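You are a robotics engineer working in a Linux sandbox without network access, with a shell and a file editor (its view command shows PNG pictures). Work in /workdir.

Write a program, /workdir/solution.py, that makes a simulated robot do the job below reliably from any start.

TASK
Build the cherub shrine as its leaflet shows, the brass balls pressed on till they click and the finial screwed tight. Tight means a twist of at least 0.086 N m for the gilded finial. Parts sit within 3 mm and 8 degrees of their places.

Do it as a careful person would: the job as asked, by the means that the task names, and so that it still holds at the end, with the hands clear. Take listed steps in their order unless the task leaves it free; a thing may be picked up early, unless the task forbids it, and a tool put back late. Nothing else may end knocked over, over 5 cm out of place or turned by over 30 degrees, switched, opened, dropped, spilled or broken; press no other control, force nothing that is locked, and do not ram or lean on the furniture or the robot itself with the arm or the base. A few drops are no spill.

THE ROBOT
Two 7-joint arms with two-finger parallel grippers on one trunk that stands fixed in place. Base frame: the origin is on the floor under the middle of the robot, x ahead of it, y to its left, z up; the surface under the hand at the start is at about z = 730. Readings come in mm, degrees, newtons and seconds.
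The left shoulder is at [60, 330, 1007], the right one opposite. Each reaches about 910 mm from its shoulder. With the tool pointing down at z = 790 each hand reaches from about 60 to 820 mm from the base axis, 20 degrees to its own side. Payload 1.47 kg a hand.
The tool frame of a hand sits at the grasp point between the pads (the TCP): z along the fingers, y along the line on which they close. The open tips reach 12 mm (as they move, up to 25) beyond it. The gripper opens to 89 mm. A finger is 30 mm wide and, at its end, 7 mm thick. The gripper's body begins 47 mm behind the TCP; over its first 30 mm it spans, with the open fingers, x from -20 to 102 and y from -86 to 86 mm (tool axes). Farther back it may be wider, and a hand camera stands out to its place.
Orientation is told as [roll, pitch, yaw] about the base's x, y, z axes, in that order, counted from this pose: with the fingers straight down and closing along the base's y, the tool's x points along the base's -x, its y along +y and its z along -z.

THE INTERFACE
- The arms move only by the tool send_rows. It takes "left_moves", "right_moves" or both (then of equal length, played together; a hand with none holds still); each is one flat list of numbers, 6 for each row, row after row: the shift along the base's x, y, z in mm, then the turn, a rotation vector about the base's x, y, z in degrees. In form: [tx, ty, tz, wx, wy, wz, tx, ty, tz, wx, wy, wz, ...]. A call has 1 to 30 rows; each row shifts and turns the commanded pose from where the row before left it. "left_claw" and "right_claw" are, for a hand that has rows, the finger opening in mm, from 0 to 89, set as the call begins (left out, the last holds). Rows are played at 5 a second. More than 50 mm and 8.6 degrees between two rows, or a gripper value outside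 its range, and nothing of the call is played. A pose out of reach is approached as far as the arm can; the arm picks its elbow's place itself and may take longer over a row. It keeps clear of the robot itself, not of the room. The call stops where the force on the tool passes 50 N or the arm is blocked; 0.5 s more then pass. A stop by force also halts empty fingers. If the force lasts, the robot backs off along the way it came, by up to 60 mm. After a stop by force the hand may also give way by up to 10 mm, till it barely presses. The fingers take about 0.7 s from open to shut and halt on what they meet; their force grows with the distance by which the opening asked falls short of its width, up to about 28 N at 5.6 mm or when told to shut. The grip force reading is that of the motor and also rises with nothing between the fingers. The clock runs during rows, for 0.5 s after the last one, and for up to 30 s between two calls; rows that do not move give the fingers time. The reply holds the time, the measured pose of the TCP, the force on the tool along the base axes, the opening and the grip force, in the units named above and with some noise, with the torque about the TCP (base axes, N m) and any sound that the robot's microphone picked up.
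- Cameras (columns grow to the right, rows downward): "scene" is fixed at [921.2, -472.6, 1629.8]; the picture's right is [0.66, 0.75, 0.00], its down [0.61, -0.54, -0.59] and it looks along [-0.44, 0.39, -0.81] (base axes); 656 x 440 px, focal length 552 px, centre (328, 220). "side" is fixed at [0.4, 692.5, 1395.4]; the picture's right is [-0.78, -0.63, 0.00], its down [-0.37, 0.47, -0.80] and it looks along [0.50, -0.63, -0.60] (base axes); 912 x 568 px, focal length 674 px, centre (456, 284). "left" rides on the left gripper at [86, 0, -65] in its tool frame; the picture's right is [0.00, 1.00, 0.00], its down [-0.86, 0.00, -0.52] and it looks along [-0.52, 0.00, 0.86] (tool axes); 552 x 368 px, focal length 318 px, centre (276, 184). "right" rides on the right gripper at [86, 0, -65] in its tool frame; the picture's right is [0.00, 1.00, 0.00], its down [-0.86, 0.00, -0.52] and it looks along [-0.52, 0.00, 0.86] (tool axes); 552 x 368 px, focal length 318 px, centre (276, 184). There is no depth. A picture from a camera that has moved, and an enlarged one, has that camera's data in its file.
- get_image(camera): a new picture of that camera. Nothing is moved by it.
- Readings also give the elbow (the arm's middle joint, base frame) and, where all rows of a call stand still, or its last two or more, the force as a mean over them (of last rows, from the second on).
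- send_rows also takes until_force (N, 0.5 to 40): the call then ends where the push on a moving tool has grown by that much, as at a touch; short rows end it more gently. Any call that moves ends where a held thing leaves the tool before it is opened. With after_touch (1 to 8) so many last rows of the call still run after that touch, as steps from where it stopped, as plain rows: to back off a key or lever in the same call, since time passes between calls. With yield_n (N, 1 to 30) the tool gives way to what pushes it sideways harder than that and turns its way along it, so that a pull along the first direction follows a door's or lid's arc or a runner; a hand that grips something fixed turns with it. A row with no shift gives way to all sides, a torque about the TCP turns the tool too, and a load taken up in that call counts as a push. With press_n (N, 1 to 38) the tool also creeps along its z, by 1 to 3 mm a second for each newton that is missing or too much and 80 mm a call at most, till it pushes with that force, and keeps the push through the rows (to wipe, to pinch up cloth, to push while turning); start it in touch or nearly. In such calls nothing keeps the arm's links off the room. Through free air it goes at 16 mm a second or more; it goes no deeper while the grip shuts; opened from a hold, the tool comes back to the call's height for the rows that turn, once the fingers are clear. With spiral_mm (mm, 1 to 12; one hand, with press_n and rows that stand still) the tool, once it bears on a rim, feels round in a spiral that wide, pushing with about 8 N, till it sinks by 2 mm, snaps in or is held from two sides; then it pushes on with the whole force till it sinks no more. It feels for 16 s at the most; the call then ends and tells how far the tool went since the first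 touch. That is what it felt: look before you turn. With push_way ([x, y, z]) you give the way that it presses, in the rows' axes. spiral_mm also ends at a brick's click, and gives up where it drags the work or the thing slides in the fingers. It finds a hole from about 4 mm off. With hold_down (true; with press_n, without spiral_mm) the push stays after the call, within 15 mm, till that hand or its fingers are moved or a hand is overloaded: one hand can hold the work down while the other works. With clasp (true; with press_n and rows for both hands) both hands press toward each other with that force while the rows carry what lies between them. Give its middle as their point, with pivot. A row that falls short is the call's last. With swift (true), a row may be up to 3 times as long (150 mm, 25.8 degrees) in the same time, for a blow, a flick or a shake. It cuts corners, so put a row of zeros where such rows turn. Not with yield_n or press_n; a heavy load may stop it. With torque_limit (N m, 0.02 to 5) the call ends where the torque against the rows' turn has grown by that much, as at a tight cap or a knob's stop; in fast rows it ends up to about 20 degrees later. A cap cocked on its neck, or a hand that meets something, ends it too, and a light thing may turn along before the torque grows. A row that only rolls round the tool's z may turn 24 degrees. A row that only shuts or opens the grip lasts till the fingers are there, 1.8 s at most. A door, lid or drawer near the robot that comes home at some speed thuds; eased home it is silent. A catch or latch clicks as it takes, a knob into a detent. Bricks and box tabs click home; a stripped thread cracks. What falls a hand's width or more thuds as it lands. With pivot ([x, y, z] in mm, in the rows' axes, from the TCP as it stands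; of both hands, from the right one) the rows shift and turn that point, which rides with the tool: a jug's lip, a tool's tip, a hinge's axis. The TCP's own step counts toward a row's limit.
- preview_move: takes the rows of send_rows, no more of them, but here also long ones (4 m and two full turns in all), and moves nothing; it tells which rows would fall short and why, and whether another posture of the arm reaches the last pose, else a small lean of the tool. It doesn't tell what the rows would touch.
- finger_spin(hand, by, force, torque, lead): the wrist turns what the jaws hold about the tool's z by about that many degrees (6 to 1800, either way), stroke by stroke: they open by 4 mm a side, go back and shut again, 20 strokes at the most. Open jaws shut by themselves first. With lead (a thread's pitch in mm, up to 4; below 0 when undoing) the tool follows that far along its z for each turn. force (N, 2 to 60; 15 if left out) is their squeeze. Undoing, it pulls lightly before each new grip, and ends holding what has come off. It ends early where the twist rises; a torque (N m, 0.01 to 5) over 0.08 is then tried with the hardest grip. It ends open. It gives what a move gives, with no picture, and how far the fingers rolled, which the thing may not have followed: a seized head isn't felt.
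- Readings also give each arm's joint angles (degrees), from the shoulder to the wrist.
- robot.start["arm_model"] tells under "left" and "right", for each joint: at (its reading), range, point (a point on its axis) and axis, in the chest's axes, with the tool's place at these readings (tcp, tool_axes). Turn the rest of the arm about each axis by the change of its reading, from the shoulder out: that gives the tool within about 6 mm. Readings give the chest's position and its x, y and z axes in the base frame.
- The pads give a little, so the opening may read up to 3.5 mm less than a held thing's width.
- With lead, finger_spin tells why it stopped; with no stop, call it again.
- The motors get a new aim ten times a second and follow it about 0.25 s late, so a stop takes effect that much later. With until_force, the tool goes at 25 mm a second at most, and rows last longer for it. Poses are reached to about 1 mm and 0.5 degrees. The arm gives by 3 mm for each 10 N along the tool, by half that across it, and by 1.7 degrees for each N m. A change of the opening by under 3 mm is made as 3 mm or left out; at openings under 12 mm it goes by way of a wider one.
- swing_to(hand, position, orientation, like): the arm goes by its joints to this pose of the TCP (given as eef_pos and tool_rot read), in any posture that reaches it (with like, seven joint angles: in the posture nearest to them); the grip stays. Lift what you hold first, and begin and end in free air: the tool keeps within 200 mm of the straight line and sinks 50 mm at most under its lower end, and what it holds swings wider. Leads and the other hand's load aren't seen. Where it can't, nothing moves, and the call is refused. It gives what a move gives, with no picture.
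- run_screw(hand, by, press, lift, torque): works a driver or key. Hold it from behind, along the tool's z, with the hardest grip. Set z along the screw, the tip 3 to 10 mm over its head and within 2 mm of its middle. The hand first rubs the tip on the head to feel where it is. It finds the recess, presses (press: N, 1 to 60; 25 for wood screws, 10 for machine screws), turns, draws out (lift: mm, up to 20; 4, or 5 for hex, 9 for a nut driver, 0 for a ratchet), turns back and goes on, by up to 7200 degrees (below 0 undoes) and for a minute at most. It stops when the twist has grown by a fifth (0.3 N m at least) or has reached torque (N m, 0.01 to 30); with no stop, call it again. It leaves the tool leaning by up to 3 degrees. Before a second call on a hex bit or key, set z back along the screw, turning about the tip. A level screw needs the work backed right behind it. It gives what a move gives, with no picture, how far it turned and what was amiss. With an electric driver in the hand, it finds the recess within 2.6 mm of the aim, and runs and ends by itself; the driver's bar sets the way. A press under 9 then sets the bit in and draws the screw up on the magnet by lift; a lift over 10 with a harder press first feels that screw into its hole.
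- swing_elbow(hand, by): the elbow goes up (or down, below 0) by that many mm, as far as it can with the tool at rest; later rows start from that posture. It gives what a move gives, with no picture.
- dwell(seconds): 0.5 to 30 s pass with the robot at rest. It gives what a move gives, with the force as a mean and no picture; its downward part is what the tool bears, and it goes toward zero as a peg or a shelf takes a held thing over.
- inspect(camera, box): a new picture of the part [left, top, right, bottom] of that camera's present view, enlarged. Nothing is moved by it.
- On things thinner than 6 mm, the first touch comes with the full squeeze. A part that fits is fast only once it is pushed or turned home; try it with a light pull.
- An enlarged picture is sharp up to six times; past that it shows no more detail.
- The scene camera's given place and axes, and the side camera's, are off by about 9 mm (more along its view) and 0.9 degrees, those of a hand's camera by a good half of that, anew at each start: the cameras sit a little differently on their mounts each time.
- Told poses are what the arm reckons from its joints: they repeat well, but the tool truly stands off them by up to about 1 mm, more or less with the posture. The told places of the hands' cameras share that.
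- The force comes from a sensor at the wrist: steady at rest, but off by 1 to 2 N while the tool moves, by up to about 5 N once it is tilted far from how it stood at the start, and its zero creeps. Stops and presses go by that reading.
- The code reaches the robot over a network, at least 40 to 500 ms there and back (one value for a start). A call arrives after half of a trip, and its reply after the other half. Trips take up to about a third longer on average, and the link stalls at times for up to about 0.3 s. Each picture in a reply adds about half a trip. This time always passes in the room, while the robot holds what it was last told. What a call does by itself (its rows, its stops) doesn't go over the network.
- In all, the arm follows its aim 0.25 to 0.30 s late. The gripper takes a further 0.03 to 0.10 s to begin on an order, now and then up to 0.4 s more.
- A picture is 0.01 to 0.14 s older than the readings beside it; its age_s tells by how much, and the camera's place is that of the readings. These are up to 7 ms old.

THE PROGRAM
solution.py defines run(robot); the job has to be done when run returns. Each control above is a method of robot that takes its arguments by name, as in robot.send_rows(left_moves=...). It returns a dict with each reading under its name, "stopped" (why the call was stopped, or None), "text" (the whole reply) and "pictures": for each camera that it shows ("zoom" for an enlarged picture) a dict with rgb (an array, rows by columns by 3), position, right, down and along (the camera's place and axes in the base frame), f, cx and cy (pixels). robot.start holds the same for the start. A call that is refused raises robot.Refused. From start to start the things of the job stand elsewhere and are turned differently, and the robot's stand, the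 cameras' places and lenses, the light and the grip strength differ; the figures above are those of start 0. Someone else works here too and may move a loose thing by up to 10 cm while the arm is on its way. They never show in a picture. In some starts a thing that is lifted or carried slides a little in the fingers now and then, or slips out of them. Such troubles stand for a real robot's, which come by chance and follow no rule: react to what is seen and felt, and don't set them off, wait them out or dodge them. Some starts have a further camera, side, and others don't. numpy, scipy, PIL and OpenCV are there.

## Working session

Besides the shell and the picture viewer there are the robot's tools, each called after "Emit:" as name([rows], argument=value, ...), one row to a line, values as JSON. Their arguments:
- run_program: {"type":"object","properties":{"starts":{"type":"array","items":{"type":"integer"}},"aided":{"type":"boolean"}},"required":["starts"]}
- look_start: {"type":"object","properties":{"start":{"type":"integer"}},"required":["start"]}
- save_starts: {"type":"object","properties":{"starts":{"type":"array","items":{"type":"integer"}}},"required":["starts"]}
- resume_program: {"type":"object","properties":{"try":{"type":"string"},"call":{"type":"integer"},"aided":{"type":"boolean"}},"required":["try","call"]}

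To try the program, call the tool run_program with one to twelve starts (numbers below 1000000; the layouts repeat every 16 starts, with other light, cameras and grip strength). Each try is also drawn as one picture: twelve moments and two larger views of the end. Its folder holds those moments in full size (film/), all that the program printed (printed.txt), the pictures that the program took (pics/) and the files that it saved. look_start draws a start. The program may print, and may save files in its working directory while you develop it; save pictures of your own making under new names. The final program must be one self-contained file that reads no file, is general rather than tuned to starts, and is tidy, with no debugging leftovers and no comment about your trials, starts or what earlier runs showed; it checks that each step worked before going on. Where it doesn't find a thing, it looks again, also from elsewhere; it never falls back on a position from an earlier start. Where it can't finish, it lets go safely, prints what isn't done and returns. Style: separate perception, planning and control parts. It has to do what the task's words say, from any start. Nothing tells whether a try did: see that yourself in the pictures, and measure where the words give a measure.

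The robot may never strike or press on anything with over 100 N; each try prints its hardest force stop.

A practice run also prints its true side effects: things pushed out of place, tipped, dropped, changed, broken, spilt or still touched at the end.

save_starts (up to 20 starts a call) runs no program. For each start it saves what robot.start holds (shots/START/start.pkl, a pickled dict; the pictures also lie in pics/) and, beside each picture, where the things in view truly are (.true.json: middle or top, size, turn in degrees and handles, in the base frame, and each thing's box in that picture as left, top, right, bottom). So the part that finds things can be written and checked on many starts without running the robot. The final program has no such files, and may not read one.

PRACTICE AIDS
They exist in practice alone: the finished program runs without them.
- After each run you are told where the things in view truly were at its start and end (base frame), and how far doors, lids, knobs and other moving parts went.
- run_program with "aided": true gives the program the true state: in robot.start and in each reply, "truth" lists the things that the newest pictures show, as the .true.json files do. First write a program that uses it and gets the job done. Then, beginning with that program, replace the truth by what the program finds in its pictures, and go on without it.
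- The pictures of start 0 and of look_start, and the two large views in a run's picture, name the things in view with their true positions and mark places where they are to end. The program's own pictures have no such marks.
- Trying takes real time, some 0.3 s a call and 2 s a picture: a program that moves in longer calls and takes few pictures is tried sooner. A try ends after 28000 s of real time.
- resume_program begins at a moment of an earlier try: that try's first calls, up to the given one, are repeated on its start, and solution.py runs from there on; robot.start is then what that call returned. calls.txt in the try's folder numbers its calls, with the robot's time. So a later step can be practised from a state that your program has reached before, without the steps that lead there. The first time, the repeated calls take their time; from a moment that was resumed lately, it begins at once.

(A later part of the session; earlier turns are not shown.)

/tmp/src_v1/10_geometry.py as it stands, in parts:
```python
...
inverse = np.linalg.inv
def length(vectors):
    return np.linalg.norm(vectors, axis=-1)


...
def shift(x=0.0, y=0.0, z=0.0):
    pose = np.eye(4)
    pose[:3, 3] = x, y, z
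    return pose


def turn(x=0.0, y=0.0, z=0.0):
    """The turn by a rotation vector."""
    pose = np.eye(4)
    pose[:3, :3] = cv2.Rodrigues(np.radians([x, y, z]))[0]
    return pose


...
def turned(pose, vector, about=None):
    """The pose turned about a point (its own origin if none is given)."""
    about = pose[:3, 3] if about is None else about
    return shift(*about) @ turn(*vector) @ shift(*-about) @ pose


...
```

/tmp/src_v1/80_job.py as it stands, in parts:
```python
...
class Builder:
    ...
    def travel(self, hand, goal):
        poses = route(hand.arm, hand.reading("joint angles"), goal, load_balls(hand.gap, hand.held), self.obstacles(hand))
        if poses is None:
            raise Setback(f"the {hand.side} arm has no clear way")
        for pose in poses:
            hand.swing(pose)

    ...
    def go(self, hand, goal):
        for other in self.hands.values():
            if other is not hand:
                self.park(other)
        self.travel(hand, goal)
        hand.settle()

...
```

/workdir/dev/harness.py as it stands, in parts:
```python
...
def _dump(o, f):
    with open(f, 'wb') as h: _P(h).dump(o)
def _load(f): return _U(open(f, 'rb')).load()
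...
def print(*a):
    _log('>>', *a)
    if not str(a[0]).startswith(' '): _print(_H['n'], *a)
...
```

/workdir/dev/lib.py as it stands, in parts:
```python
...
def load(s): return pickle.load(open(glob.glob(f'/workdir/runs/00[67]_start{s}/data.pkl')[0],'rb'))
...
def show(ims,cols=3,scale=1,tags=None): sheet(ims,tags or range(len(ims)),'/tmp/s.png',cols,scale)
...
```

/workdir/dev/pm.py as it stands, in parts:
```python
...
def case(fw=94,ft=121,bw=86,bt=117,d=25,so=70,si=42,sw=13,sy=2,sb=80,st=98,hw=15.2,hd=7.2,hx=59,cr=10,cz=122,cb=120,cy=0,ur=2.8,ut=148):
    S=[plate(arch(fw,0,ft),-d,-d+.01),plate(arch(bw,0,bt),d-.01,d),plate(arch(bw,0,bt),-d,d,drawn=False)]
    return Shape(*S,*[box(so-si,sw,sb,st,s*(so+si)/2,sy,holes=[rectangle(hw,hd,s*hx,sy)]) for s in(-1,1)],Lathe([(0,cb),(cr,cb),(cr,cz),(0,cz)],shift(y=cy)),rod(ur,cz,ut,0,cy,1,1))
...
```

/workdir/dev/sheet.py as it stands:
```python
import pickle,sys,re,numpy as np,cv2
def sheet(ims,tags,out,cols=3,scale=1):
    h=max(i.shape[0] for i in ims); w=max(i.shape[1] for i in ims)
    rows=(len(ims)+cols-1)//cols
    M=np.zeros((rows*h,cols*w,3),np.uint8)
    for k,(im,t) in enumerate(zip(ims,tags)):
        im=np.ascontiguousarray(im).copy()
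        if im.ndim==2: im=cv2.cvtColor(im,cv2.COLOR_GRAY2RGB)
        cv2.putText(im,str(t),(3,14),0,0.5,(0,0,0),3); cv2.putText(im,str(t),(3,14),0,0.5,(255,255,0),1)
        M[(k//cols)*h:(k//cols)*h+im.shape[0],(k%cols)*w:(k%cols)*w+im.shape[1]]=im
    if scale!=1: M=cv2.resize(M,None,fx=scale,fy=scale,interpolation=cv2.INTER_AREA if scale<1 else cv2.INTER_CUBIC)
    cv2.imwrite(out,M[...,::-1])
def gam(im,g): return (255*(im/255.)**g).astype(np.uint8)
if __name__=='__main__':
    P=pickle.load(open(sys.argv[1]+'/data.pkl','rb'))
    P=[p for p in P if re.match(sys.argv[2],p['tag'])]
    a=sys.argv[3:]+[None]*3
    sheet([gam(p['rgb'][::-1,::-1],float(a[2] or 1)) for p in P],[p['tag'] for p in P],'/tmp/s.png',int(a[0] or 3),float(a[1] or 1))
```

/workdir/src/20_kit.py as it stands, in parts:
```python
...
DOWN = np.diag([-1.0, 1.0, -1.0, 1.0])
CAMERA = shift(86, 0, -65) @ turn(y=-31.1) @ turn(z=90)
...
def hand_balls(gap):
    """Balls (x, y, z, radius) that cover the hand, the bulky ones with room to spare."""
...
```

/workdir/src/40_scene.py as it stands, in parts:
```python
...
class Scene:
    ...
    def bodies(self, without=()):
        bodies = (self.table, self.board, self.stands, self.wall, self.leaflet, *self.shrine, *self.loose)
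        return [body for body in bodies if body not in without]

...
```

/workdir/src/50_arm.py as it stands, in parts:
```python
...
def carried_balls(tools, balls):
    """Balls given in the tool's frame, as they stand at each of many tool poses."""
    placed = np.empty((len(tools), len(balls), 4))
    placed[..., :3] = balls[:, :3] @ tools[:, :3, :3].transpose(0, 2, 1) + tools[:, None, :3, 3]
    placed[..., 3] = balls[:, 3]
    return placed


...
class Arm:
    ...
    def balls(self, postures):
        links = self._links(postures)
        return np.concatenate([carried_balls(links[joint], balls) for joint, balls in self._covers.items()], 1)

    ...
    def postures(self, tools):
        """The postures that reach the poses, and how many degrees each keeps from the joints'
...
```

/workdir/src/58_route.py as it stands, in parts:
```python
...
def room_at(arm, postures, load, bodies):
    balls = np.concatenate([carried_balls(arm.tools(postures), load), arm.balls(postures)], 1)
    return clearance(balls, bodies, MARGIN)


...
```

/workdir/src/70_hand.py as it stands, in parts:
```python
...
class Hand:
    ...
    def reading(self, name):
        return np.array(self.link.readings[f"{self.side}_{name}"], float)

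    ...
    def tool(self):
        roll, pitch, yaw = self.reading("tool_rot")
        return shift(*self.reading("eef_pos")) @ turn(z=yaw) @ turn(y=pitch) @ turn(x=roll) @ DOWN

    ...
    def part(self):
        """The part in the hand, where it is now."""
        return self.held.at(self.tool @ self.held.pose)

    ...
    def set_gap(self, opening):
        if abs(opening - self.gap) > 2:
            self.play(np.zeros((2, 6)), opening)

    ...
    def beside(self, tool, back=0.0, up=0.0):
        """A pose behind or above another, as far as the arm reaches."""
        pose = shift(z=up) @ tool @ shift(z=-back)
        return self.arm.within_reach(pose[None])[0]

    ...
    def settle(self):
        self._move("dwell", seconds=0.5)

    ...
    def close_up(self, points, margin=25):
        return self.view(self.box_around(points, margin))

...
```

View /workdir/start0/pics/000_scene.png

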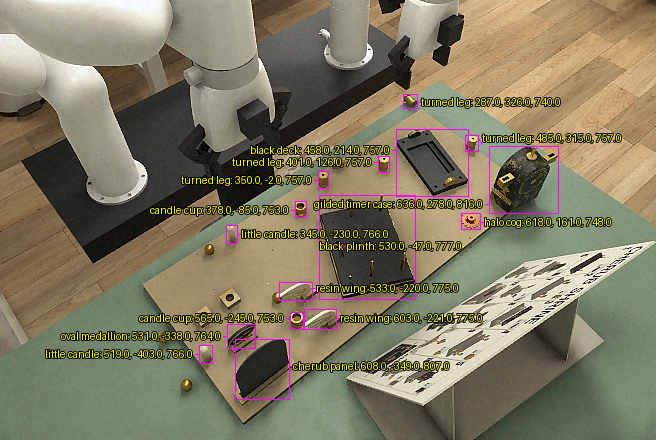

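```bash
cd /workdir; cat dev/harness.py dev/lib.py dev/mk.sh dev/x1.py dev/ed.py; ls runs | tr '\n' ' '; du -sh runs; df -h /workdir | tail -1
```

```text
# ======================= development harness (not part of the final program) =======================
import pickle, time, os, traceback, functools, io
np.set_printoptions(precision=2, suppress=True, linewidth=200)
def _vec(T): return np.r_[T[:3,3], turn_between(np.eye(4), T)]
class _P(pickle.Pickler):
    def persistent_id(self, o):
        if isinstance(o, _Proxy): return 'ROBOT'
        if isinstance(o, Grasp): return next(f'grasps_of({_IDS[id(k)]})[{grasps_of(k).index(o)}]' for k in {s.kind for s in STEPS} if any(o.width == g.width for g in k.grips) and o in grasps_of(k))
        return _IDS.get(id(o))
class _U(pickle.Unpickler):
    def persistent_load(self, k): return _H.get('robot') if k == 'ROBOT' else eval(k, globals())
def _dump(o, f):
    with open(f, 'wb') as h: _P(h).dump(o)
def _load(f): return _U(open(f, 'rb')).load()
_H = dict(n=0, k=0, t0=time.time())
_IDS = {}
for _n, _o in list(globals().items()):
    if isinstance(_o, (Kind, Shape)) or isinstance(_o, type) and _o.__module__ == Kind.__module__: _IDS[id(_o)] = _n
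    if isinstance(_o, Kind): _IDS[id(_o.shape)] = _n + '.shape'
for _n, _o in enumerate(STEPS): _IDS[id(_o)] = f'STEPS[{_n}]'
def _log(*a):
    with open('log.txt', 'a') as f: _print(*a, file=f)
import builtins; _print = builtins.print
def print(*a):
    _log('>>', *a)
    if not str(a[0]).startswith(' '): _print(_H['n'], *a)
def _track(r):
    for t in r.get('truth') or []:
        if 'centre' not in t: continue
        known = _H.setdefault('seen', {}).setdefault(t['name'], []); m = np.array(t['centre'])
        if all(length(m - k) > 8 for k in known):
            known.append(m); _log('  TRUE', t['name'], m, t.get('yaw'), t.get('tilt'), len(known))
    _H['truth'] = r.get('truth')
class _Proxy:
    def __init__(s, r): _track(r.start); s.r = r; s.start = r.start; s.Refused = r.Refused
    def __getattr__(s, name):
        def f(**k):
            side = k.get('hand') or k.get('camera') or ('left' if 'left_moves' in k else 'right' if 'right_moves' in k else _H.get('side', 'left')); _H['side'] = side
            d = {a.replace(side + '_', ''): (f"{len(v)//6}x{np.reshape(v, (-1, 6)).sum(0).round(1).tolist()}" if a.endswith('moves') else np.round(v, 1).tolist() if not isinstance(v, (str, bool)) else v) for a, v in k.items() if a not in ('like', 'hand', 'camera')}
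            _H['n'] += 1
            try: r = getattr(s.r, name)(**k)
            except s.Refused as e: _log(_H['n'], name, d, 'REFUSED', e); raise
            if side + '_eef_pos' in r:
                extra = ' '.join(l for l in r['text'].split('\n') if not l.startswith(('time_s', 'left_', 'right_', 'chest', 'left joints', 'right joints'))).replace('the force on the tool changed by as much as was asked', 'TOUCH').split('; the commanded pose')[0]
                g = lambda n: str(r.get(side + '_' + n)).replace(', ', ' ')
                _log(_H['n'], 't%.0f/%.0f' % (r['time_s'], time.time() - _H['t0']), side[0], name, '' if name in ('dwell', 'swing_to') else str(d).replace("'", '').replace(', ', ' '), '->', g('eef_pos'), g('tool_rot'), 'F' + g('force'), 'g' + g('finger_gap'), 'T' + g('wrist_torque') if r.get('stopped') or 'press_n' in k else '', extra)
                _H['t'] = r['time_s']
            else: _log(_H['n'], side[0], name, d)
            if name in ('get_image', 'inspect'): _track(r)
            return r
        return f
def _draw(view, body, hiders, size=(400, 300)):
    im = (255 * (view.rgb / 255.) ** .7).astype(np.uint8)
    uv = view.project(body.corners); lo, hi = np.clip([uv.min(0), uv.max(0)], 0, im.shape[1::-1])
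    k = min(np.array(size) / (hi - lo + 30)); o = np.array(size) / 2 - k * (lo + hi) / 2
    im = cv2.warpAffine(im, np.c_[k * np.eye(2), o], size, flags=cv2.INTER_CUBIC)
    t = Trace(body, view, hiders, 500); t.search(body.pose, .25)
    for u, q in zip(np.round(view.project(t.origins) * k + o).astype(int), t.support(body.pose)):
        if 0 <= u[0] < size[0] and 0 <= u[1] < size[1]: im[u[1], u[0]] = (0, 90, 255) if q > .4 else (255, 0, 0)
    return im
def _note(tag, body, result, views, hiders, args):
    _H['k'] += 1; os.makedirs('fits', exist_ok=True); name = f"fits/{_H['n']:04d}_{_H['k']:03d}_{tag}_{body.kind.name.split()[-1]}"
    d = np.r_[transform(result.pose, body.shape.middle) - body.middle, turn_between(body.pose, result.pose)]
    _log('  FIT', name[5:], 'sup %.2f ext %.0f' % (result.support, result.extent), 'moved', d.round(2))
    if views: cv2.imwrite(name + '.png', _draw(views[-1], Body(body.shape, result.pose), hiders)[..., ::-1])
    _dump(args, name + '.pkl')
_fit, _recognise = fit, recognise
import sys as _sys
def fit(body, views, slack, reach, hiders=(), **k):
    r = _fit(body, views, slack, reach, hiders, **k); who = _sys._getframe(1).f_code.co_name
    if 'robot' in _H and who not in ('fitted', 'camera_mount'): _note(who, body, r, views, hiders, (body, views, slack, reach, hiders, k, r))
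    return r
def recognise(guesses, views, hiders, reach):
    t, r = _recognise(guesses, views, hiders, reach); who = _sys._getframe(1).f_code.co_name
    if 'robot' in _H and who != 'find': _note(who, guesses[0], r, views, hiders, (guesses, views, hiders, reach))
    return t, r
def _wrap(cls, name, before=None, after=None):
    f = getattr(cls, name)
    @functools.wraps(f)
    def g(*a, **k):
        if 'robot' not in _H: return f(*a, **k)
        if before: before(*a, **k)
        t = time.process_time(); r = f(*a, **k)
        if after: after(r, time.process_time() - t, *a, **k)
        return r
    setattr(cls, name, g)
def _ck(tag):
    def f(*a, **k):
        os.makedirs('ck', exist_ok=True); _dump(a, f"ck/{_H['n']:04d}_{tag}.pkl"); _log('CK', _H['n'], tag, *[x.kind.name for x in a if isinstance(x, Step)])
    return f
def _desc(t): return f"{t.kind.name} {t.middle.round().astype(int).tolist()} up{t.pose[2,2]:.1f} s{t.support:.2f}"
for _n in ('do', 'seat', 'insert', 'screw_on', 'recover', 'check_seat'): _wrap(Builder, _n, _ck(_n))
_wrap(Scene, 'take_stock', _ck('stock'), lambda r, t, s, v, c, rad: _log('STOCK %.1fs' % t, {k.name: n for k, n in s.surplus().items() if n}, '; '.join(_desc(x) for x in s.shrine[:1] + s.loose if length((x.middle - c)[:2]) < rad)))
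_wrap(Builder, 'pick', lambda b, h, m: _log('MOVE', m.arm.side, _desc(m.thing), '->', m.goal.middle.round(), 'cost %.1f' % m.cost, 'w', m.grasp.width, 'lean', angle_between(m.pick[:3, 2], -UP).round(), angle_between(m.place[:3, 2], -UP).round()))
_run = run
def run(robot):
    _H['robot'] = robot = _Proxy(robot); t0 = time.time()
    try: (_resume if '_resume' in globals() else _run)(robot)
    except Exception: _print(_H['n'], traceback.format_exc()[-700:]); _log(traceback.format_exc())
    _print('calls', _H['n'], 'robot s', _H.get('t'), 'real %.0f cpu %.0f' % (time.time() - t0, time.process_time()))
import glob,sys,pickle,time,os
sys.path.insert(0,'/workdir/dev')
for _f in sorted(glob.glob('/workdir/src/*.py')): exec(compile(open(_f).read(),_f,'exec'))
exec(compile(open('/workdir/dev/harness.py').read(),'harness','exec')); print=_print; ld=_load; dump=_dump; desc=_desc; ovl=_draw
from sheet import sheet,gam
np.set_printoptions(precision=2,suppress=True,linewidth=170)
def rectify(p,T,xr,yr,s,g=0.6,tick=10):
    X,Y=np.meshgrid(np.arange(xr[0],xr[1],1/s),np.arange(yr[1],yr[0],-1/s))
    W=transform(inverse(p['T'])@T,np.stack([X,Y,0*X],-1))
    uv=W[...,:2]/W[...,2:]*p['f']+[p['cx']-.5,p['cy']-.5]
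    im=gam(cv2.remap(p['rgb'],uv.astype('f'),None,cv2.INTER_CUBIC),g); o=im.copy()
    for x in range(-1000,1000,tick):
        if xr[0]<x<xr[1]:
            u=int(round((x-xr[0])*s)); o[:,u]=(255,0,0) if x==0 else (0,255,255)
            if x%(2*tick)==0: cv2.putText(im,str(x),(u-8,im.shape[0]-3),0,.35,(255,0,0),1)
        if yr[0]<x<yr[1]:
            v=int(round((yr[1]-x)*s)); o[v]=(255,0,0) if x==0 else (0,255,255)
            if x%(2*tick)==0: cv2.putText(im,str(x),(0,v+3),0,.35,(255,0,0),1)
    return cv2.addWeighted(im,.8,o,.2,0)
def told(p):
    T=np.eye(4); T[:3]=np.column_stack([p[k] for k in("right","down","along","position")]); return T
def vec(T): return np.r_[T[:3,3],turn_between(np.eye(4),T)]
def mat(x): return shift(*x[:3])@turn(*x[3:])
def load(s): return pickle.load(open(glob.glob(f'/workdir/runs/00[67]_start{s}/data.pkl')[0],'rb'))
def mkview(p,mount):
    T=told(p)@inverse(CAMERA); T[:3,3]=p['read'][p['cam']+'_eef_pos']
    v=View(p,T@mount,fingers(p['read'][p['cam']+'_finger_gap'],T)); v.tool=T; v.tag=p['tag']; v.cam=p['cam']; return v

def survey_data(s):
    M=pickle.load(open('/workdir/dev/mounts.pkl','rb')); D=load(s); V=[mkview(p,M[s,p['cam']]) for p in D['pics']]
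    cast={v.cam:colour_cast(v) for v in V if v.tag=='over'}
    for v in V: v.cast=cast[v.cam]; v.doubt=.6
    return D,V
def rundir(a): return sorted(glob.glob('/workdir/runs/*'+a if '_' in str(a) else f'/workdir/runs/*_start{a}'))[-1]
def ldf(run,pat,sub='fits'): return ld(sorted(glob.glob(f'{rundir(run)}/{sub}/*{pat}*.pkl'))[0])
def zoom(view,point,mm,bodies=(),hiders=(),g=.5,size=500):
    """crop of about mm width round a 3D point, with the bodies' edges dotted"""
    c=view.project(np.array(point,float)); k=size/(mm/view.pixel_size(np.array(point,float))); o=size/2-k*c
    im=cv2.warpAffine(gam(view.rgb,g),np.c_[k*np.eye(2),o],(size,size),flags=cv2.INTER_CUBIC)
    for b,col in zip(bodies,[(255,0,0),(0,255,0),(0,90,255),(255,255,0)]*9):
        t=Trace(b,view,[h for h in (*hiders,*bodies) if h is not b],1500)
        for u in np.round(view.project(transform(b.pose,t.points))*k+o).astype(int):
            if 0<=u[0]<size and 0<=u[1]<size: im[u[1],u[0]]=col
    return im
def show(ims,cols=3,scale=1,tags=None): sheet(ims,tags or range(len(ims)),'/tmp/s.png',cols,scale)
def trace_find():
    """print every recognise() made by find()"""
    def rec(g,v,h,r):
        t,res=_recognise(g,v,h,r); top=_sys._getframe(1).f_locals.get('top',0)
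        print('   try top %.2f'%top,desc(g[0]),len(g),'views',len(v),'->',desc(t),'ext %.0f'%res.extent); return t,res
    globals()['recognise']=rec
def truth(s):
    import json
    out={}
    for f in glob.glob(f'/workdir/shots/{s%16}/pics/*.true.json'):
        d=json.load(open(f))
        for t in (d if isinstance(d,list) else d['things']): out[str(t.get('centre'))]=t
    return list(out.values())
#!/bin/bash
# mk.sh [final | extra.py ...]
cd /workdir
python3 - "$@" <<'P'
import glob,sys
s='\n\n'.join(open(f).read().strip('\n')+'\n' for f in sorted(glob.glob('src/*.py')))
if sys.argv[1:]!=['final']: s+=''.join(open(f).read() for f in ['dev/harness.py']+sys.argv[1:])
open('solution.py','w').write(s); compile(s,'solution.py','exec')
P

def _resume(robot):
    b, step = _load('/workdir/runs/010_start1/ck/0184_do.pkl'); b.faults = []
    for a in b.hands: a.refused = []
    for i in range(2): b.do(STEPS[len(b.scene.shrine)])
    h = [h for h in b.hands.values() if h.side == _H['side']][0]
    h.set_gap(30); r = robot.finger_spin(hand=h.side, by=10); print([k for k in r if not k.startswith(('left', 'right'))], r['stopped'])
def sub(p,*pairs):
    p='/workdir/'+p; s=open(p).read()
    for a,b in zip(pairs[::2],pairs[1::2]):
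        assert s.count(a)==1,(p,s.count(a),a)
        s=s.replace(a,b)
    open(p,'w').write(s)
def between(p,a,b,new):
    p='/workdir/'+p; s=open(p).read(); assert s.count(a)==1,(p,s.count(a),a); i=s.index(a); j=s.index(b,i+1) if b else len(s)
    open(p,'w').write(s[:i]+new+s[j:])
002_start0 003_start0 004_start0 005_start0 005_start1 005_start10 005_start11 005_start2 005_start3 005_start4 005_start5 006_start16 006_start19 006_start20 006_start24 007_start17 007_start18 007_start21 007_start22 007_start23 007_start25 007_start26 007_start27 007_start28 007_start29 007_start30 007_start31 008_start1 008_start14 008_start8 009_start1 010_start0 010_start1 010_start14 010_start8 011_start0 012_start1 013_start1 014_start1 015_start1 016_start1 017_start1 018_start10 018_start3 018_start4 018_start5 9.0G	runs
/dev/vda        252G   11G   71G  14% /
```

```bash
cd /workdir; cat dev/lg.py dev/fs.py dev/sheet.py; ls runs/018_start10/fits | grep -i case | grep png | head -60; ls runs/018_start10/ck | tr '\n' ' '; python3 - <<'P'
import json,glob
for s in range(16):
    for f in glob.glob(f'/workdir/shots/{s}/pics/*scene*.true.json'):
        d=json.load(open(f))
        for t in (d if isinstance(d,list) else d['things']):
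            if 'case' in t['name']: print(s,t)
P
```

```text
#!/usr/bin/env python3
# lg.py RUN [from to] [-g regex] : compact log view
import sys,re,glob
a=sys.argv[1:]; g=None; W=230
if '-g' in a: i=a.index('-g'); g=a[i+1]; del a[i:i+2]
if '-w' in a: i=a.index('-w'); W=int(a[i+1]); del a[i:i+2]
d=sorted(glob.glob('/workdir/runs/*'+a[0]) if '_' in a[0] else glob.glob('/workdir/runs/*_start'+a[0]))[-1]
lo,hi=(int(a[1]),int(a[2])) if len(a)>2 else (0,1e9); n=0
for l in open(d+'/log.txt'):
    m=re.match(r'(\d+) ',l)
    if m: n=int(m.group(1))
    if l.startswith('Traceback'): break
    if not lo<=n<=hi: continue
    if g and not re.search(g,l): continue
    if not g and re.match(r'\d+ (\w (inspect|get_image)|t[\d/]+ \w dwell)',l): continue
    l=re.sub(r"(left|right) joints allow a turn about the tool's z of: \[.*?\] ?",'',l.rstrip())
    l=l.replace('send_rows','rows').replace('[0.0 0.0 0.0 0.0 0.0 0.0]','0').replace('-0.0 ','0 ').replace('-0.0]','0]')
    l=re.sub(r'(\d)\.0?(?=[ \]}])',r'\1',l); l=re.sub(r' +',' ',l)
    print(l[:W])
#!/usr/bin/env python3
# fs.py RUN regex [cols] [scale] : sheet of fit overlays -> /tmp/s.png
import sys,re,glob,cv2,os
sys.path.insert(0,'/workdir/dev')
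from sheet import sheet
a=sys.argv[1:]+[None]*2
d=sorted(glob.glob('/workdir/runs/*'+a[0]) if '_' in a[0] else glob.glob('/workdir/runs/*_start'+a[0]))[-1]
F=[f for f in sorted(glob.glob(d+'/fits/*.png')) if re.search(a[1],os.path.basename(f))]
sheet([cv2.imread(f)[...,::-1] for f in F],[os.path.basename(f)[:-4] for f in F],'/tmp/s.png',int(a[2] or 4),float(a[3] or 1)); print(len(F))
import pickle,sys,re,numpy as np,cv2
def sheet(ims,tags,out,cols=3,scale=1):
    h=max(i.shape[0] for i in ims); w=max(i.shape[1] for i in ims)
    rows=(len(ims)+cols-1)//cols
    M=np.zeros((rows*h,cols*w,3),np.uint8)
    for k,(im,t) in enumerate(zip(ims,tags)):
        im=np.ascontiguousarray(im).copy()
        if im.ndim==2: im=cv2.cvtColor(im,cv2.COLOR_GRAY2RGB)
        cv2.putText(im,str(t),(3,14),0,0.5,(0,0,0),3); cv2.putText(im,str(t),(3,14),0,0.5,(255,255,0),1)
        M[(k//cols)*h:(k//cols)*h+im.shape[0],(k%cols)*w:(k%cols)*w+im.shape[1]]=im
    if scale!=1: M=cv2.resize(M,None,fx=scale,fy=scale,interpolation=cv2.INTER_AREA if scale<1 else cv2.INTER_CUBIC)
    cv2.imwrite(out,M[...,::-1])
def gam(im,g): return (255*(im/255.)**g).astype(np.uint8)
if __name__=='__main__':
    P=pickle.load(open(sys.argv[1]+'/data.pkl','rb'))
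    P=[p for p in P if re.match(sys.argv[2],p['tag'])]
    a=sys.argv[3:]+[None]*3
    sheet([gam(p['rgb'][::-1,::-1],float(a[2] or 1)) for p in P],[p['tag'] for p in P],'/tmp/s.png',int(a[0] or 3),float(a[1] or 1))
0320_082_pick_case.png
0320_083_pick_case.png
0329_086_fit_held_case.png
0329_087_fit_held_case.png
0333_090_fit_held_case.png
0354_094_fit_held_case.png
0354_095_fit_held_case.png
0358_098_fit_held_case.png
0373_102_fit_held_case.png
0373_103_fit_held_case.png
0377_106_fit_held_case.png
0395_110_fit_held_case.png
0395_111_fit_held_case.png
0399_114_fit_held_case.png
0415_118_fit_held_case.png
0415_119_fit_held_case.png
0419_122_fit_held_case.png
0431_126_fit_held_case.png
0431_127_fit_held_case.png
0435_130_fit_held_case.png
0455_134_fit_held_case.png
0455_135_fit_held_case.png
0459_138_fit_held_case.png
0470_142_fit_held_case.png
0470_143_fit_held_case.png
0474_146_fit_held_case.png
0018_do.pkl 0067_stock.pkl 0076_stock.pkl 0085_do.pkl 0085_stock.pkl 0093_seat.pkl 0101_insert.pkl 0106_check_seat.pkl 0107_do.pkl 0114_seat.pkl 0121_insert.pkl 0126_check_seat.pkl 0127_do.pkl 0137_seat.pkl 0144_insert.pkl 0148_check_seat.pkl 0149_do.pkl 0156_recover.pkl 0167_do.pkl 0167_stock.pkl 0175_seat.pkl 0182_insert.pkl 0186_check_seat.pkl 0187_do.pkl 0196_seat.pkl 0205_insert.pkl 0209_check_seat.pkl 0210_do.pkl 0218_seat.pkl 0226_insert.pkl 0235_do.pkl 0245_seat.pkl 0253_insert.pkl 0261_do.pkl 0269_seat.pkl 0277_insert.pkl 0285_do.pkl 0294_seat.pkl 0302_insert.pkl 0315_do.pkl 0324_seat.pkl 0333_insert.pkl 0349_recover.pkl 0350_do.pkl 0350_seat.pkl 0358_insert.pkl 0368_recover.pkl 0369_do.pkl 0369_seat.pkl 0377_insert.pkl 0390_recover.pkl 0391_do.pkl 0391_recover.pkl 0391_seat.pkl 0399_insert.pkl 0410_recover.pkl 0411_do.pkl 0411_seat.pkl 0419_insert.pkl 0426_recover.pkl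 0427_do.pkl 0427_recover.pkl 0427_seat.pkl 0435_insert.pkl 0450_recover.pkl 0451_do.pkl 0451_seat.pkl 0459_insert.pkl 0465_recover.pkl 0466_do.pkl 0466_recover.pkl 0466_seat.pkl 0474_insert.pkl 0 {'name': 'gilded timer case', 'centre': [636.0, 278.0, 816.0], 'size': [140.0, 50.0, 148.0], 'yaw': -100.0, 'tilt': 0, 'foot_top_z': [742.0, 890.0], 'box': [489, 146, 558, 213]}
1 {'name': 'gilded timer case', 'centre': [634.0, 394.0, 816.0], 'size': [140.0, 50.0, 148.0], 'yaw': 62.0, 'tilt': 0, 'foot_top_z': [742.0, 890.0], 'box': [58, 269, 160, 363]}
2 {'name': 'gilded timer case', 'centre': [599.0, 206.0, 816.0], 'size': [140.0, 50.0, 148.0], 'yaw': 100.0, 'tilt': 0, 'foot_top_z': [742.0, 890.0], 'box': [272, 346, 362, 440]}
3 {'name': 'gilded timer case', 'centre': [815.0, 352.0, 755.0], 'size': [140.0, 50.0, 148.0], 'yaw': 79.0, 'tilt': 90, 'foot_top_z': [730.0, 780.0], 'box': [512, 261, 591, 333]}
4 {'name': 'gilded timer case', 'centre': [738.0, 199.0, 816.0], 'size': [140.0, 50.0, 148.0], 'yaw': -1.0, 'tilt': 0, 'foot_top_z': [742.0, 890.0], 'box': [136, 204, 218, 293]}
5 {'name': 'gilded timer case', 'centre': [591.0, 540.0, 755.0], 'size': [140.0, 50.0, 148.0], 'yaw': -174.0, 'tilt': 90, 'foot_top_z': [730.0, 780.0], 'box': [129, 315, 229, 401]}
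6 {'name': 'gilded timer case', 'centre': [592.0, 182.0, 816.0], 'size': [140.0, 50.0, 148.0], 'yaw': -107.0, 'tilt': 0, 'foot_top_z': [742.0, 890.0], 'box': [446, 203, 525, 267]}
7 {'name': 'gilded timer case', 'centre': [573.0, 281.0, 816.0], 'size': [140.0, 50.0, 148.0], 'yaw': -73.0, 'tilt': 0, 'foot_top_z': [742.0, 890.0], 'box': [477, 175, 528, 238]}
8 {'name': 'gilded timer case', 'centre': [556.0, 434.0, 816.0], 'size': [140.0, 50.0, 148.0], 'yaw': 31.0, 'tilt': 0, 'foot_top_z': [742.0, 890.0], 'box': [387, 315, 444, 440]}
9 {'name': 'gilded timer case', 'centre': [592.0, 445.0, 816.0], 'size': [140.0, 50.0, 148.0], 'yaw': 135.0, 'tilt': 0, 'foot_top_z': [742.0, 890.0], 'box': [73, 306, 137, 425]}
10 {'name': 'gilded timer case', 'centre': [579.0, 489.0, 755.0], 'size': [140.0, 50.0, 148.0], 'yaw': 179.0, 'tilt': 90, 'foot_top_z': [730.0, 780.0], 'box': [90, 299, 197, 387]}
11 {'name': 'gilded timer case', 'centre': [598.0, 467.0, 816.0], 'size': [140.0, 50.0, 148.0], 'yaw': 172.0, 'tilt': 0, 'foot_top_z': [742.0, 890.0], 'box': [515, 248, 577, 330]}
12 {'name': 'gilded timer case', 'centre': [657.0, 385.0, 816.0], 'size': [140.0, 50.0, 148.0], 'yaw': 145.0, 'tilt': 0, 'foot_top_z': [742.0, 890.0], 'box': [463, 177, 505, 238]}
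13 {'name': 'gilded timer case', 'centre': [615.0, 384.0, 816.0], 'size': [140.0, 50.0, 148.0], 'yaw': 11.0, 'tilt': 0, 'foot_top_z': [742.0, 890.0], 'box': [70, 275, 179, 380]}
14 {'name': 'gilded timer case', 'centre': [602.0, 335.0, 816.0], 'size': [140.0, 50.0, 148.0], 'yaw': -90.0, 'tilt': 0, 'foot_top_z': [742.0, 890.0], 'box': [176, 266, 235, 374]}
15 {'name': 'gilded timer case', 'centre': [684.0, 276.0, 816.0], 'size': [140.0, 50.0, 148.0], 'yaw': -22.0, 'tilt': 0, 'foot_top_z': [742.0, 890.0], 'box': [112, 227, 176, 322]}
```

```bash
cd /workdir; python3 dev/lg.py 018_start10 315 350 -w 200
```

```text
315 t488/743 r rows {moves: 6x[-9.4 0.4 69.4 0 0 0]} -> [448.7 -69.8 917.7] [-0.3 -7.7 0.1] F[-0.3 -0.4 1.6] g0.0
CK 315 do timer case
MOVE left timer case [579, 489, 755] up0 s0.60 -> [504 3 870] cost 32.1 w 6 lean 59 30.0
316 t491/747 r swing_to -> [284.2 -425.1 1129.7] [-0.2 0.2 179.8] F[-0.1 -0.4 1.2] g0.0
317 t494/750 l swing_to -> [557.7 606.6 802.5] [0.8 -59.1 -91.7] F[-1.6 -4.8 0.4] g0.0
319 t497/753 l rows {moves: 2x0 claw: 17} -> [557.8 606.6 803] [0.9 -59 -91.8] F[-1.4 -4.5 0.7] g16.7
 FIT 0320_082_pick_case sup 0.70 ext 756 moved [ 0.41 0.4 -0.23 -0.78 0.38 -0.03]
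 FIT 0320_083_pick_case sup 0.22 ext 478 moved [ 0.17 -2.28 -0.19 -2.25 0.32 0.47]
321 t498/755 l rows {moves: 2x[6.4 -10.2 -12.5 -0.8 0.4 0]} -> [563.5 596.5 790.6] [-0.1 -60.1 -90.9] F[-1.1 -4.7 -0.1] g16.7
322 t502/758 l rows {until_force: 6 moves: 13x[17.2 -27 -25.2 0.3 -0.1 0]} -> [580.9 568.7 765.2] [-0.1 -59.4 -91] F[-1.4 -4.4 0.4] g16.7
323 t503/760 l rows {moves: 2x0 claw: 0} -> [581 569.1 765.4] [0 -59.4 -91] F[-1.2 -4.2 0.5] g5.7
324 t505/763 l rows {moves: 7x[0 0 44 0 0 0]} -> [581.4 568.7 809.3] [0 -59.6 -91] F[-1.5 -4.3 -0.6] g5.7
CK 324 seat timer case
325 t508/767 l swing_to -> [557.2 279.9 1054] [44.7 2.1 134] F[-0.9 -2.7 -0.7] g5.7
326 t511/771 l swing_to -> [513.5 3 987.6] [-0.1 30.2 0.8] F[-0.1 -0.5 -1.3] g5.7
 TRUE gilded timer case [505 3 907] -89 1 2
 FIT 0328_084_follow_host_plinth sup 0.66 ext 684 moved [ 0.79 0.58 -0 -0 -0 0.01]
 FIT 0328_085_follow_host_plinth sup 0.64 ext 720 moved [ 1.38 1.81 -0 0 -0 0.74]
 FIT 0329_086_fit_held_case sup 0.55 ext 736 moved [-0.31 -0.1 0.26 -0.1 0.6 0.07]
 FIT 0329_087_fit_held_case sup 0.55 ext 729 moved [-0.31 -0.09 0.26 0.03 0.58 0.21]
 FIT 0330_088_follow_host_deck sup 0.59 ext 1330 moved [ 0.05 0.31 0 -0 -0 0.09]
 FIT 0330_089_follow_host_deck sup 0.57 ext 1326 moved [ 0.03 0.33 0 -0 0 0.11]
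331 t515/777 l rows {moves: 3x[-0.2 0.9 -21 0 -0.7 0.3]} -> [513.5 4.7 967.1] [0 29.3 1.5] F[-0.2 -0.6 -0.7] g5.7
 TRUE gilded timer case [506 4 886] -89 1 3
 FIT 0333_090_fit_held_case sup 0.59 ext 358 moved [0.31 0.05 0.13 0.05 0.31 0.18]
 FIT 0333_091_follow_host_deck sup 0.58 ext 1767 moved [ 0.11 0.24 0 -0 0 -0.01]
CK 333 insert timer case
334 t517/781 l rows {moves: 1x[0.3 -0.2 -5.7 0.1 -0.3 -0.1]} -> [513.3 3.8 961] [0.3 29 1.1] F[-0.8 -0.4 -1] g5.7
335 t518/783 l rows {moves: 1x[0.3 0.3 0.1 -0.1 0 0.3]} -> [514.2 3.6 961.9] [0 29.4 1.5] F[-0.3 -0.5 -1.2] g5.7
336 t519/784 l rows {moves: 1x[-0.3 0.4 -0.4 0 -0.2 -0.1]} -> [513.4 4.2 961.3] [0 28.7 1.5] F[-0.1 -0.4 -1.2] g5.7
337 t520/785 l rows {moves: 1x[0.2 0 0 0 0.2 -0.1]} -> [514.4 4.5 961.4] [0 29.3 1.5] F[-0.1 -0.3 -0.9] g5.7
338 t522/791 l rows {until_force: 3 moves: 13x[0 0 -12.7 0 0 0]} -> [514.1 4.3 959.6] [0 29.3 1.5] F[-0.3 -0.4 0.5] g5.7 T[0.04 -0.04 -0.05] stopped in row 6 (left hand): TOUCH
>> peck timer case 0 [-0.36 -0.04 -9.37 0.08 -0.21 -0.11]
339 t523/795 l rows {moves: 2x[0 0 3 0 0 0]} -> [513.7 4.3 962.5] [0.1 29.4 1.5] F[-0.2 -0.3 -1] g5.7
340 t524/796 l rows {moves: 1x[0 -0.2 -1.3 0 -0.3 -0.1]} -> [513.6 4.2 961.9] [-0.1 28.6 1.4] F[-0.1 -0.4 -1.1] g5.7
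341 t525/797 l rows {moves: 1x[0.1 -0.1 -0.4 0.1 0.3 0]} -> [513.5 4.4 960.1] [0.5 29 1.7] F[0 -0.1 -1.6] g5.7
342 t526/799 l rows {moves: 1x[0.1 -0.2 0.7 -0.2 0 0]} -> [514.1 4.3 961.3] [0 29.4 1] F[-0.4 -0.7 -0.9] g5.7
343 t527/800 l rows {moves: 1x[-0.2 -0.1 0 0 -0.2 0.2]} -> [513.9 4.3 961.7] [-0.4 29 1.3] F[-0.3 -0.5 -1.1] g5.7
344 t528/801 l rows {moves: 1x[-0.1 -0.1 -0.3 0.3 0.1 -0.1]} -> [513.8 4.1 961.1] [0.4 29 1.7] F[-0.3 -0.2 -0.9] g5.7
345 t529/802 l rows {moves: 1x[-0.1 0 0.1 -0.2 0 -0.1]} -> [513.8 4.2 961.4] [0.4 29 1.7] F[-0.4 -0.1 -1.1] g5.7
346 t530/804 l rows {moves: 1x[-0.1 -0.1 -0.1 -0.2 0 -0.1]} -> [513.8 4.4 961.3] [-0.4 29.1 1.3] F[-0.4 -0.4 -1.3] g5.7
347 t531/805 l rows {moves: 1x[-0.1 -0.2 0 0.3 0 -0.1]} -> [513.8 3.9 960.9] [0 29.3 1] F[-0.1 -0.9 -1.1] g5.7
348 t533/810 l rows {until_force: 3 moves: 13x[0 0 -12.2 0 0 0]} -> [513.7 4.1 959.4] [0 29.3 1] F[-0.3 -0.4 0.6] g5.7 T[0.05 -0.05 -0.03] stopped in row 5 (left hand): TOUCH
>> peck timer case 1 [ 0.04 0.16 -9.17 0.08 -0.21 0.39]
349 t534/814 l rows {moves: 2x[0 0 3 0 0 0]} -> [514.2 3.3 962.8] [0.1 29.4 1] F[-0.1 -0.3 -1.2] g5.7
>> Step 10: the timer case doesn't go into its seat.
CK 349 recover
350 t536/816 l rows {moves: 5x[0 0 30 0 0 0]} -> [513.9 3.8 992.3] [0.1 29.4 1] F[-0.6 -0.5 -1.5] g5.7
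CK 350 do timer case
CK 350 seat timer case
```

```bash
cd /workdir; cat > dev/x1.py <<'E'

def _resume(robot):
    b, h, step, near = _load('/workdir/runs/018_start10/ck/0324_seat.pkl')
    o = [x for x in b.hands.values() if x is not h][0]
    b.go(h, h.beside(near, up=60))
    mid = np.array([470., 150, 1060]); data = []
    seat = b.scene.seat(step)
    def hold(yaw):
        return turned(shift(*mid - seat.middle) @ near, (0, 0, yaw), mid)
    b.go(h, hold(0))
    def look(pitch):
        best = None
        for az in range(-150, -29, 10):
            for roll in (90, -90, 0, 180):
                cam = shift(*mid - (0, 0, 10)) @ turn(z=az) @ turn(y=pitch) @ turn(z=roll) @ DOWN @ shift(z=-270)
                t = cam @ inverse(CAMERA); p, sp = o.arm.postures(t[None])
                if room_at(o.arm, p, hand_balls(15), b.scene.bodies() + [a.column for a in b.hands])[0] > 20 and (best is None or min(sp[0], 20) - abs(az + 90) * .1 > best[0]): best = min(sp[0], 20) - abs(az + 90) * .1, t, az, roll
        print('look', best[0], best[2:])
        return best[1]
    o.set_gap(89)
    for pitch in (75, 105):
        try: b.travel(o, look(pitch))
        except Setback as e: print(e); continue
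        for yaw in (0, -45, -90, 45, 90, 135, -135, 180):
            t = hold(yaw); p, sp = h.arm.postures(t[None])
            B = np.r_[h.arm.balls(p)[0], carried_balls(t[None], hand_balls(15))[0]]
            O = np.r_[o.arm.balls(o.reading('joint angles')[None])[0], carried_balls(o.tool[None], hand_balls(89))[0]]
            if sp[0] < 3 or (length(B[:, None, :3] - O[:, :3]) - B[:, 3:] - O[:, 3]).min() < 25: print('skip', yaw); continue
            try: b.travel(h, t)
            except Setback as e: print(e); continue
            h.settle()
            data.append((pitch, yaw, h.part, o.close_up(h.part.corners, 10), o.close_up(h.part.foot, 10)))
    _dump(data, 'case.pkl')
E
dev/mk.sh dev/x1.py
```

```text
(no output)
```

Emit:
resume_program(try="018_start10", call=324)

```text
start 10: the program ran to its end; ended at 604 s after 72 calls; force stops 0; side effects: shrine case is still touched; picture: runs/019_start10/film.png
truly, at the start (base frame, mm): black plinth middle [478.0, 3.0, 777.0], turned -89.0 degrees; turned leg middle [358.0, 223.0, 757.0], turned -79.0 degrees; turned leg middle [355.0, 51.0, 757.0], turned -64.0 degrees; turned leg middle [636.0, 138.0, 757.0], turned -80.0 degrees; turned leg middle [440.0, 342.0, 757.0], turned 12.0 degrees; black deck middle [480.0, 225.0, 757.0], turned -90.0 degrees; gilded timer case middle [579.0, 489.0, 755.0], turned 179.0 degrees; cherub panel middle [617.0, -300.0, 807.0], turned -90.0 degrees; resin wing middle [610.0, -172.0, 775.0], turned -90.0 degrees; candle cup middle [502.0, -172.0, 753.0], turned -95.0 degrees; little candle middle [378.0, -97.0, 766.0], turned -50.0 degrees; resin wing middle [540.0, -172.0, 775.0], turned -90.0 degrees; candle cup middle [644.0, -211.0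, 753.0], turned 81.0 degrees; little candle middle [570.0, -290.0, 766.0], turned -105.0 degrees; halo cog middle [590.0, 160.0, 748.0], turned -90.0 degrees; oval medallion middle [540.0, -290.0, 764.0], turned -90.0 degrees
truly, at the end (base frame, mm): black plinth middle [477.0, 4.0, 777.0], turned -89.0 degrees; turned leg middle [465.0, 74.0, 777.0], turned -78.0 degrees; turned leg middle [525.0, 75.0, 777.0], turned -154.0 degrees; turned leg middle [469.0, -66.0, 777.0], turned -50.0 degrees; turned leg middle [529.0, -65.0, 777.0], turned -18.0 degrees; black deck middle [497.0, 4.0, 807.0], turned -89.0 degrees; gilded timer case middle [469.0, 151.0, 1059.0], turned 91.0 degrees; cherub panel middle [615.0, -300.0, 807.0], turned -90.0 degrees; resin wing middle [609.0, -172.0, 775.0], turned -90.0 degrees; candle cup middle [501.0, -172.0, 753.0], turned -95.0 degrees; little candle middle [377.0, -97.0, 766.0], turned -51.0 degrees; resin wing middle [539.0, -172.0, 775.0], turned -90.0 degrees; candle cup middle [643.0, -211.0, 753.0], turned 81.0 degrees; little candle middle [568.0, -290.0, 766.0], turned -106.0 degrees; halo cog middle [589.0, 160.0, 748.0], turned -90.0 degrees; oval medallion middle [538.0, -290.0, 764.0], turned -90.0 degrees
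6 look 20.0 (-90, 90)
39 look 20.0 (-90, 90)
calls 72 robot s 603.1 real 115 cpu 2
```

```bash
cd /workdir/dev; cat > /tmp/x.py <<'E'
from lib import *
D=ld('/workdir/runs/019_start10/case.pkl')
show([gam(v.rgb,.55) for p,y,t,v,w in D],4,.75,[f'{p} {y}' for p,y,*_ in D])
E
python3 - < /tmp/x.py
```

```text
(no output)
```

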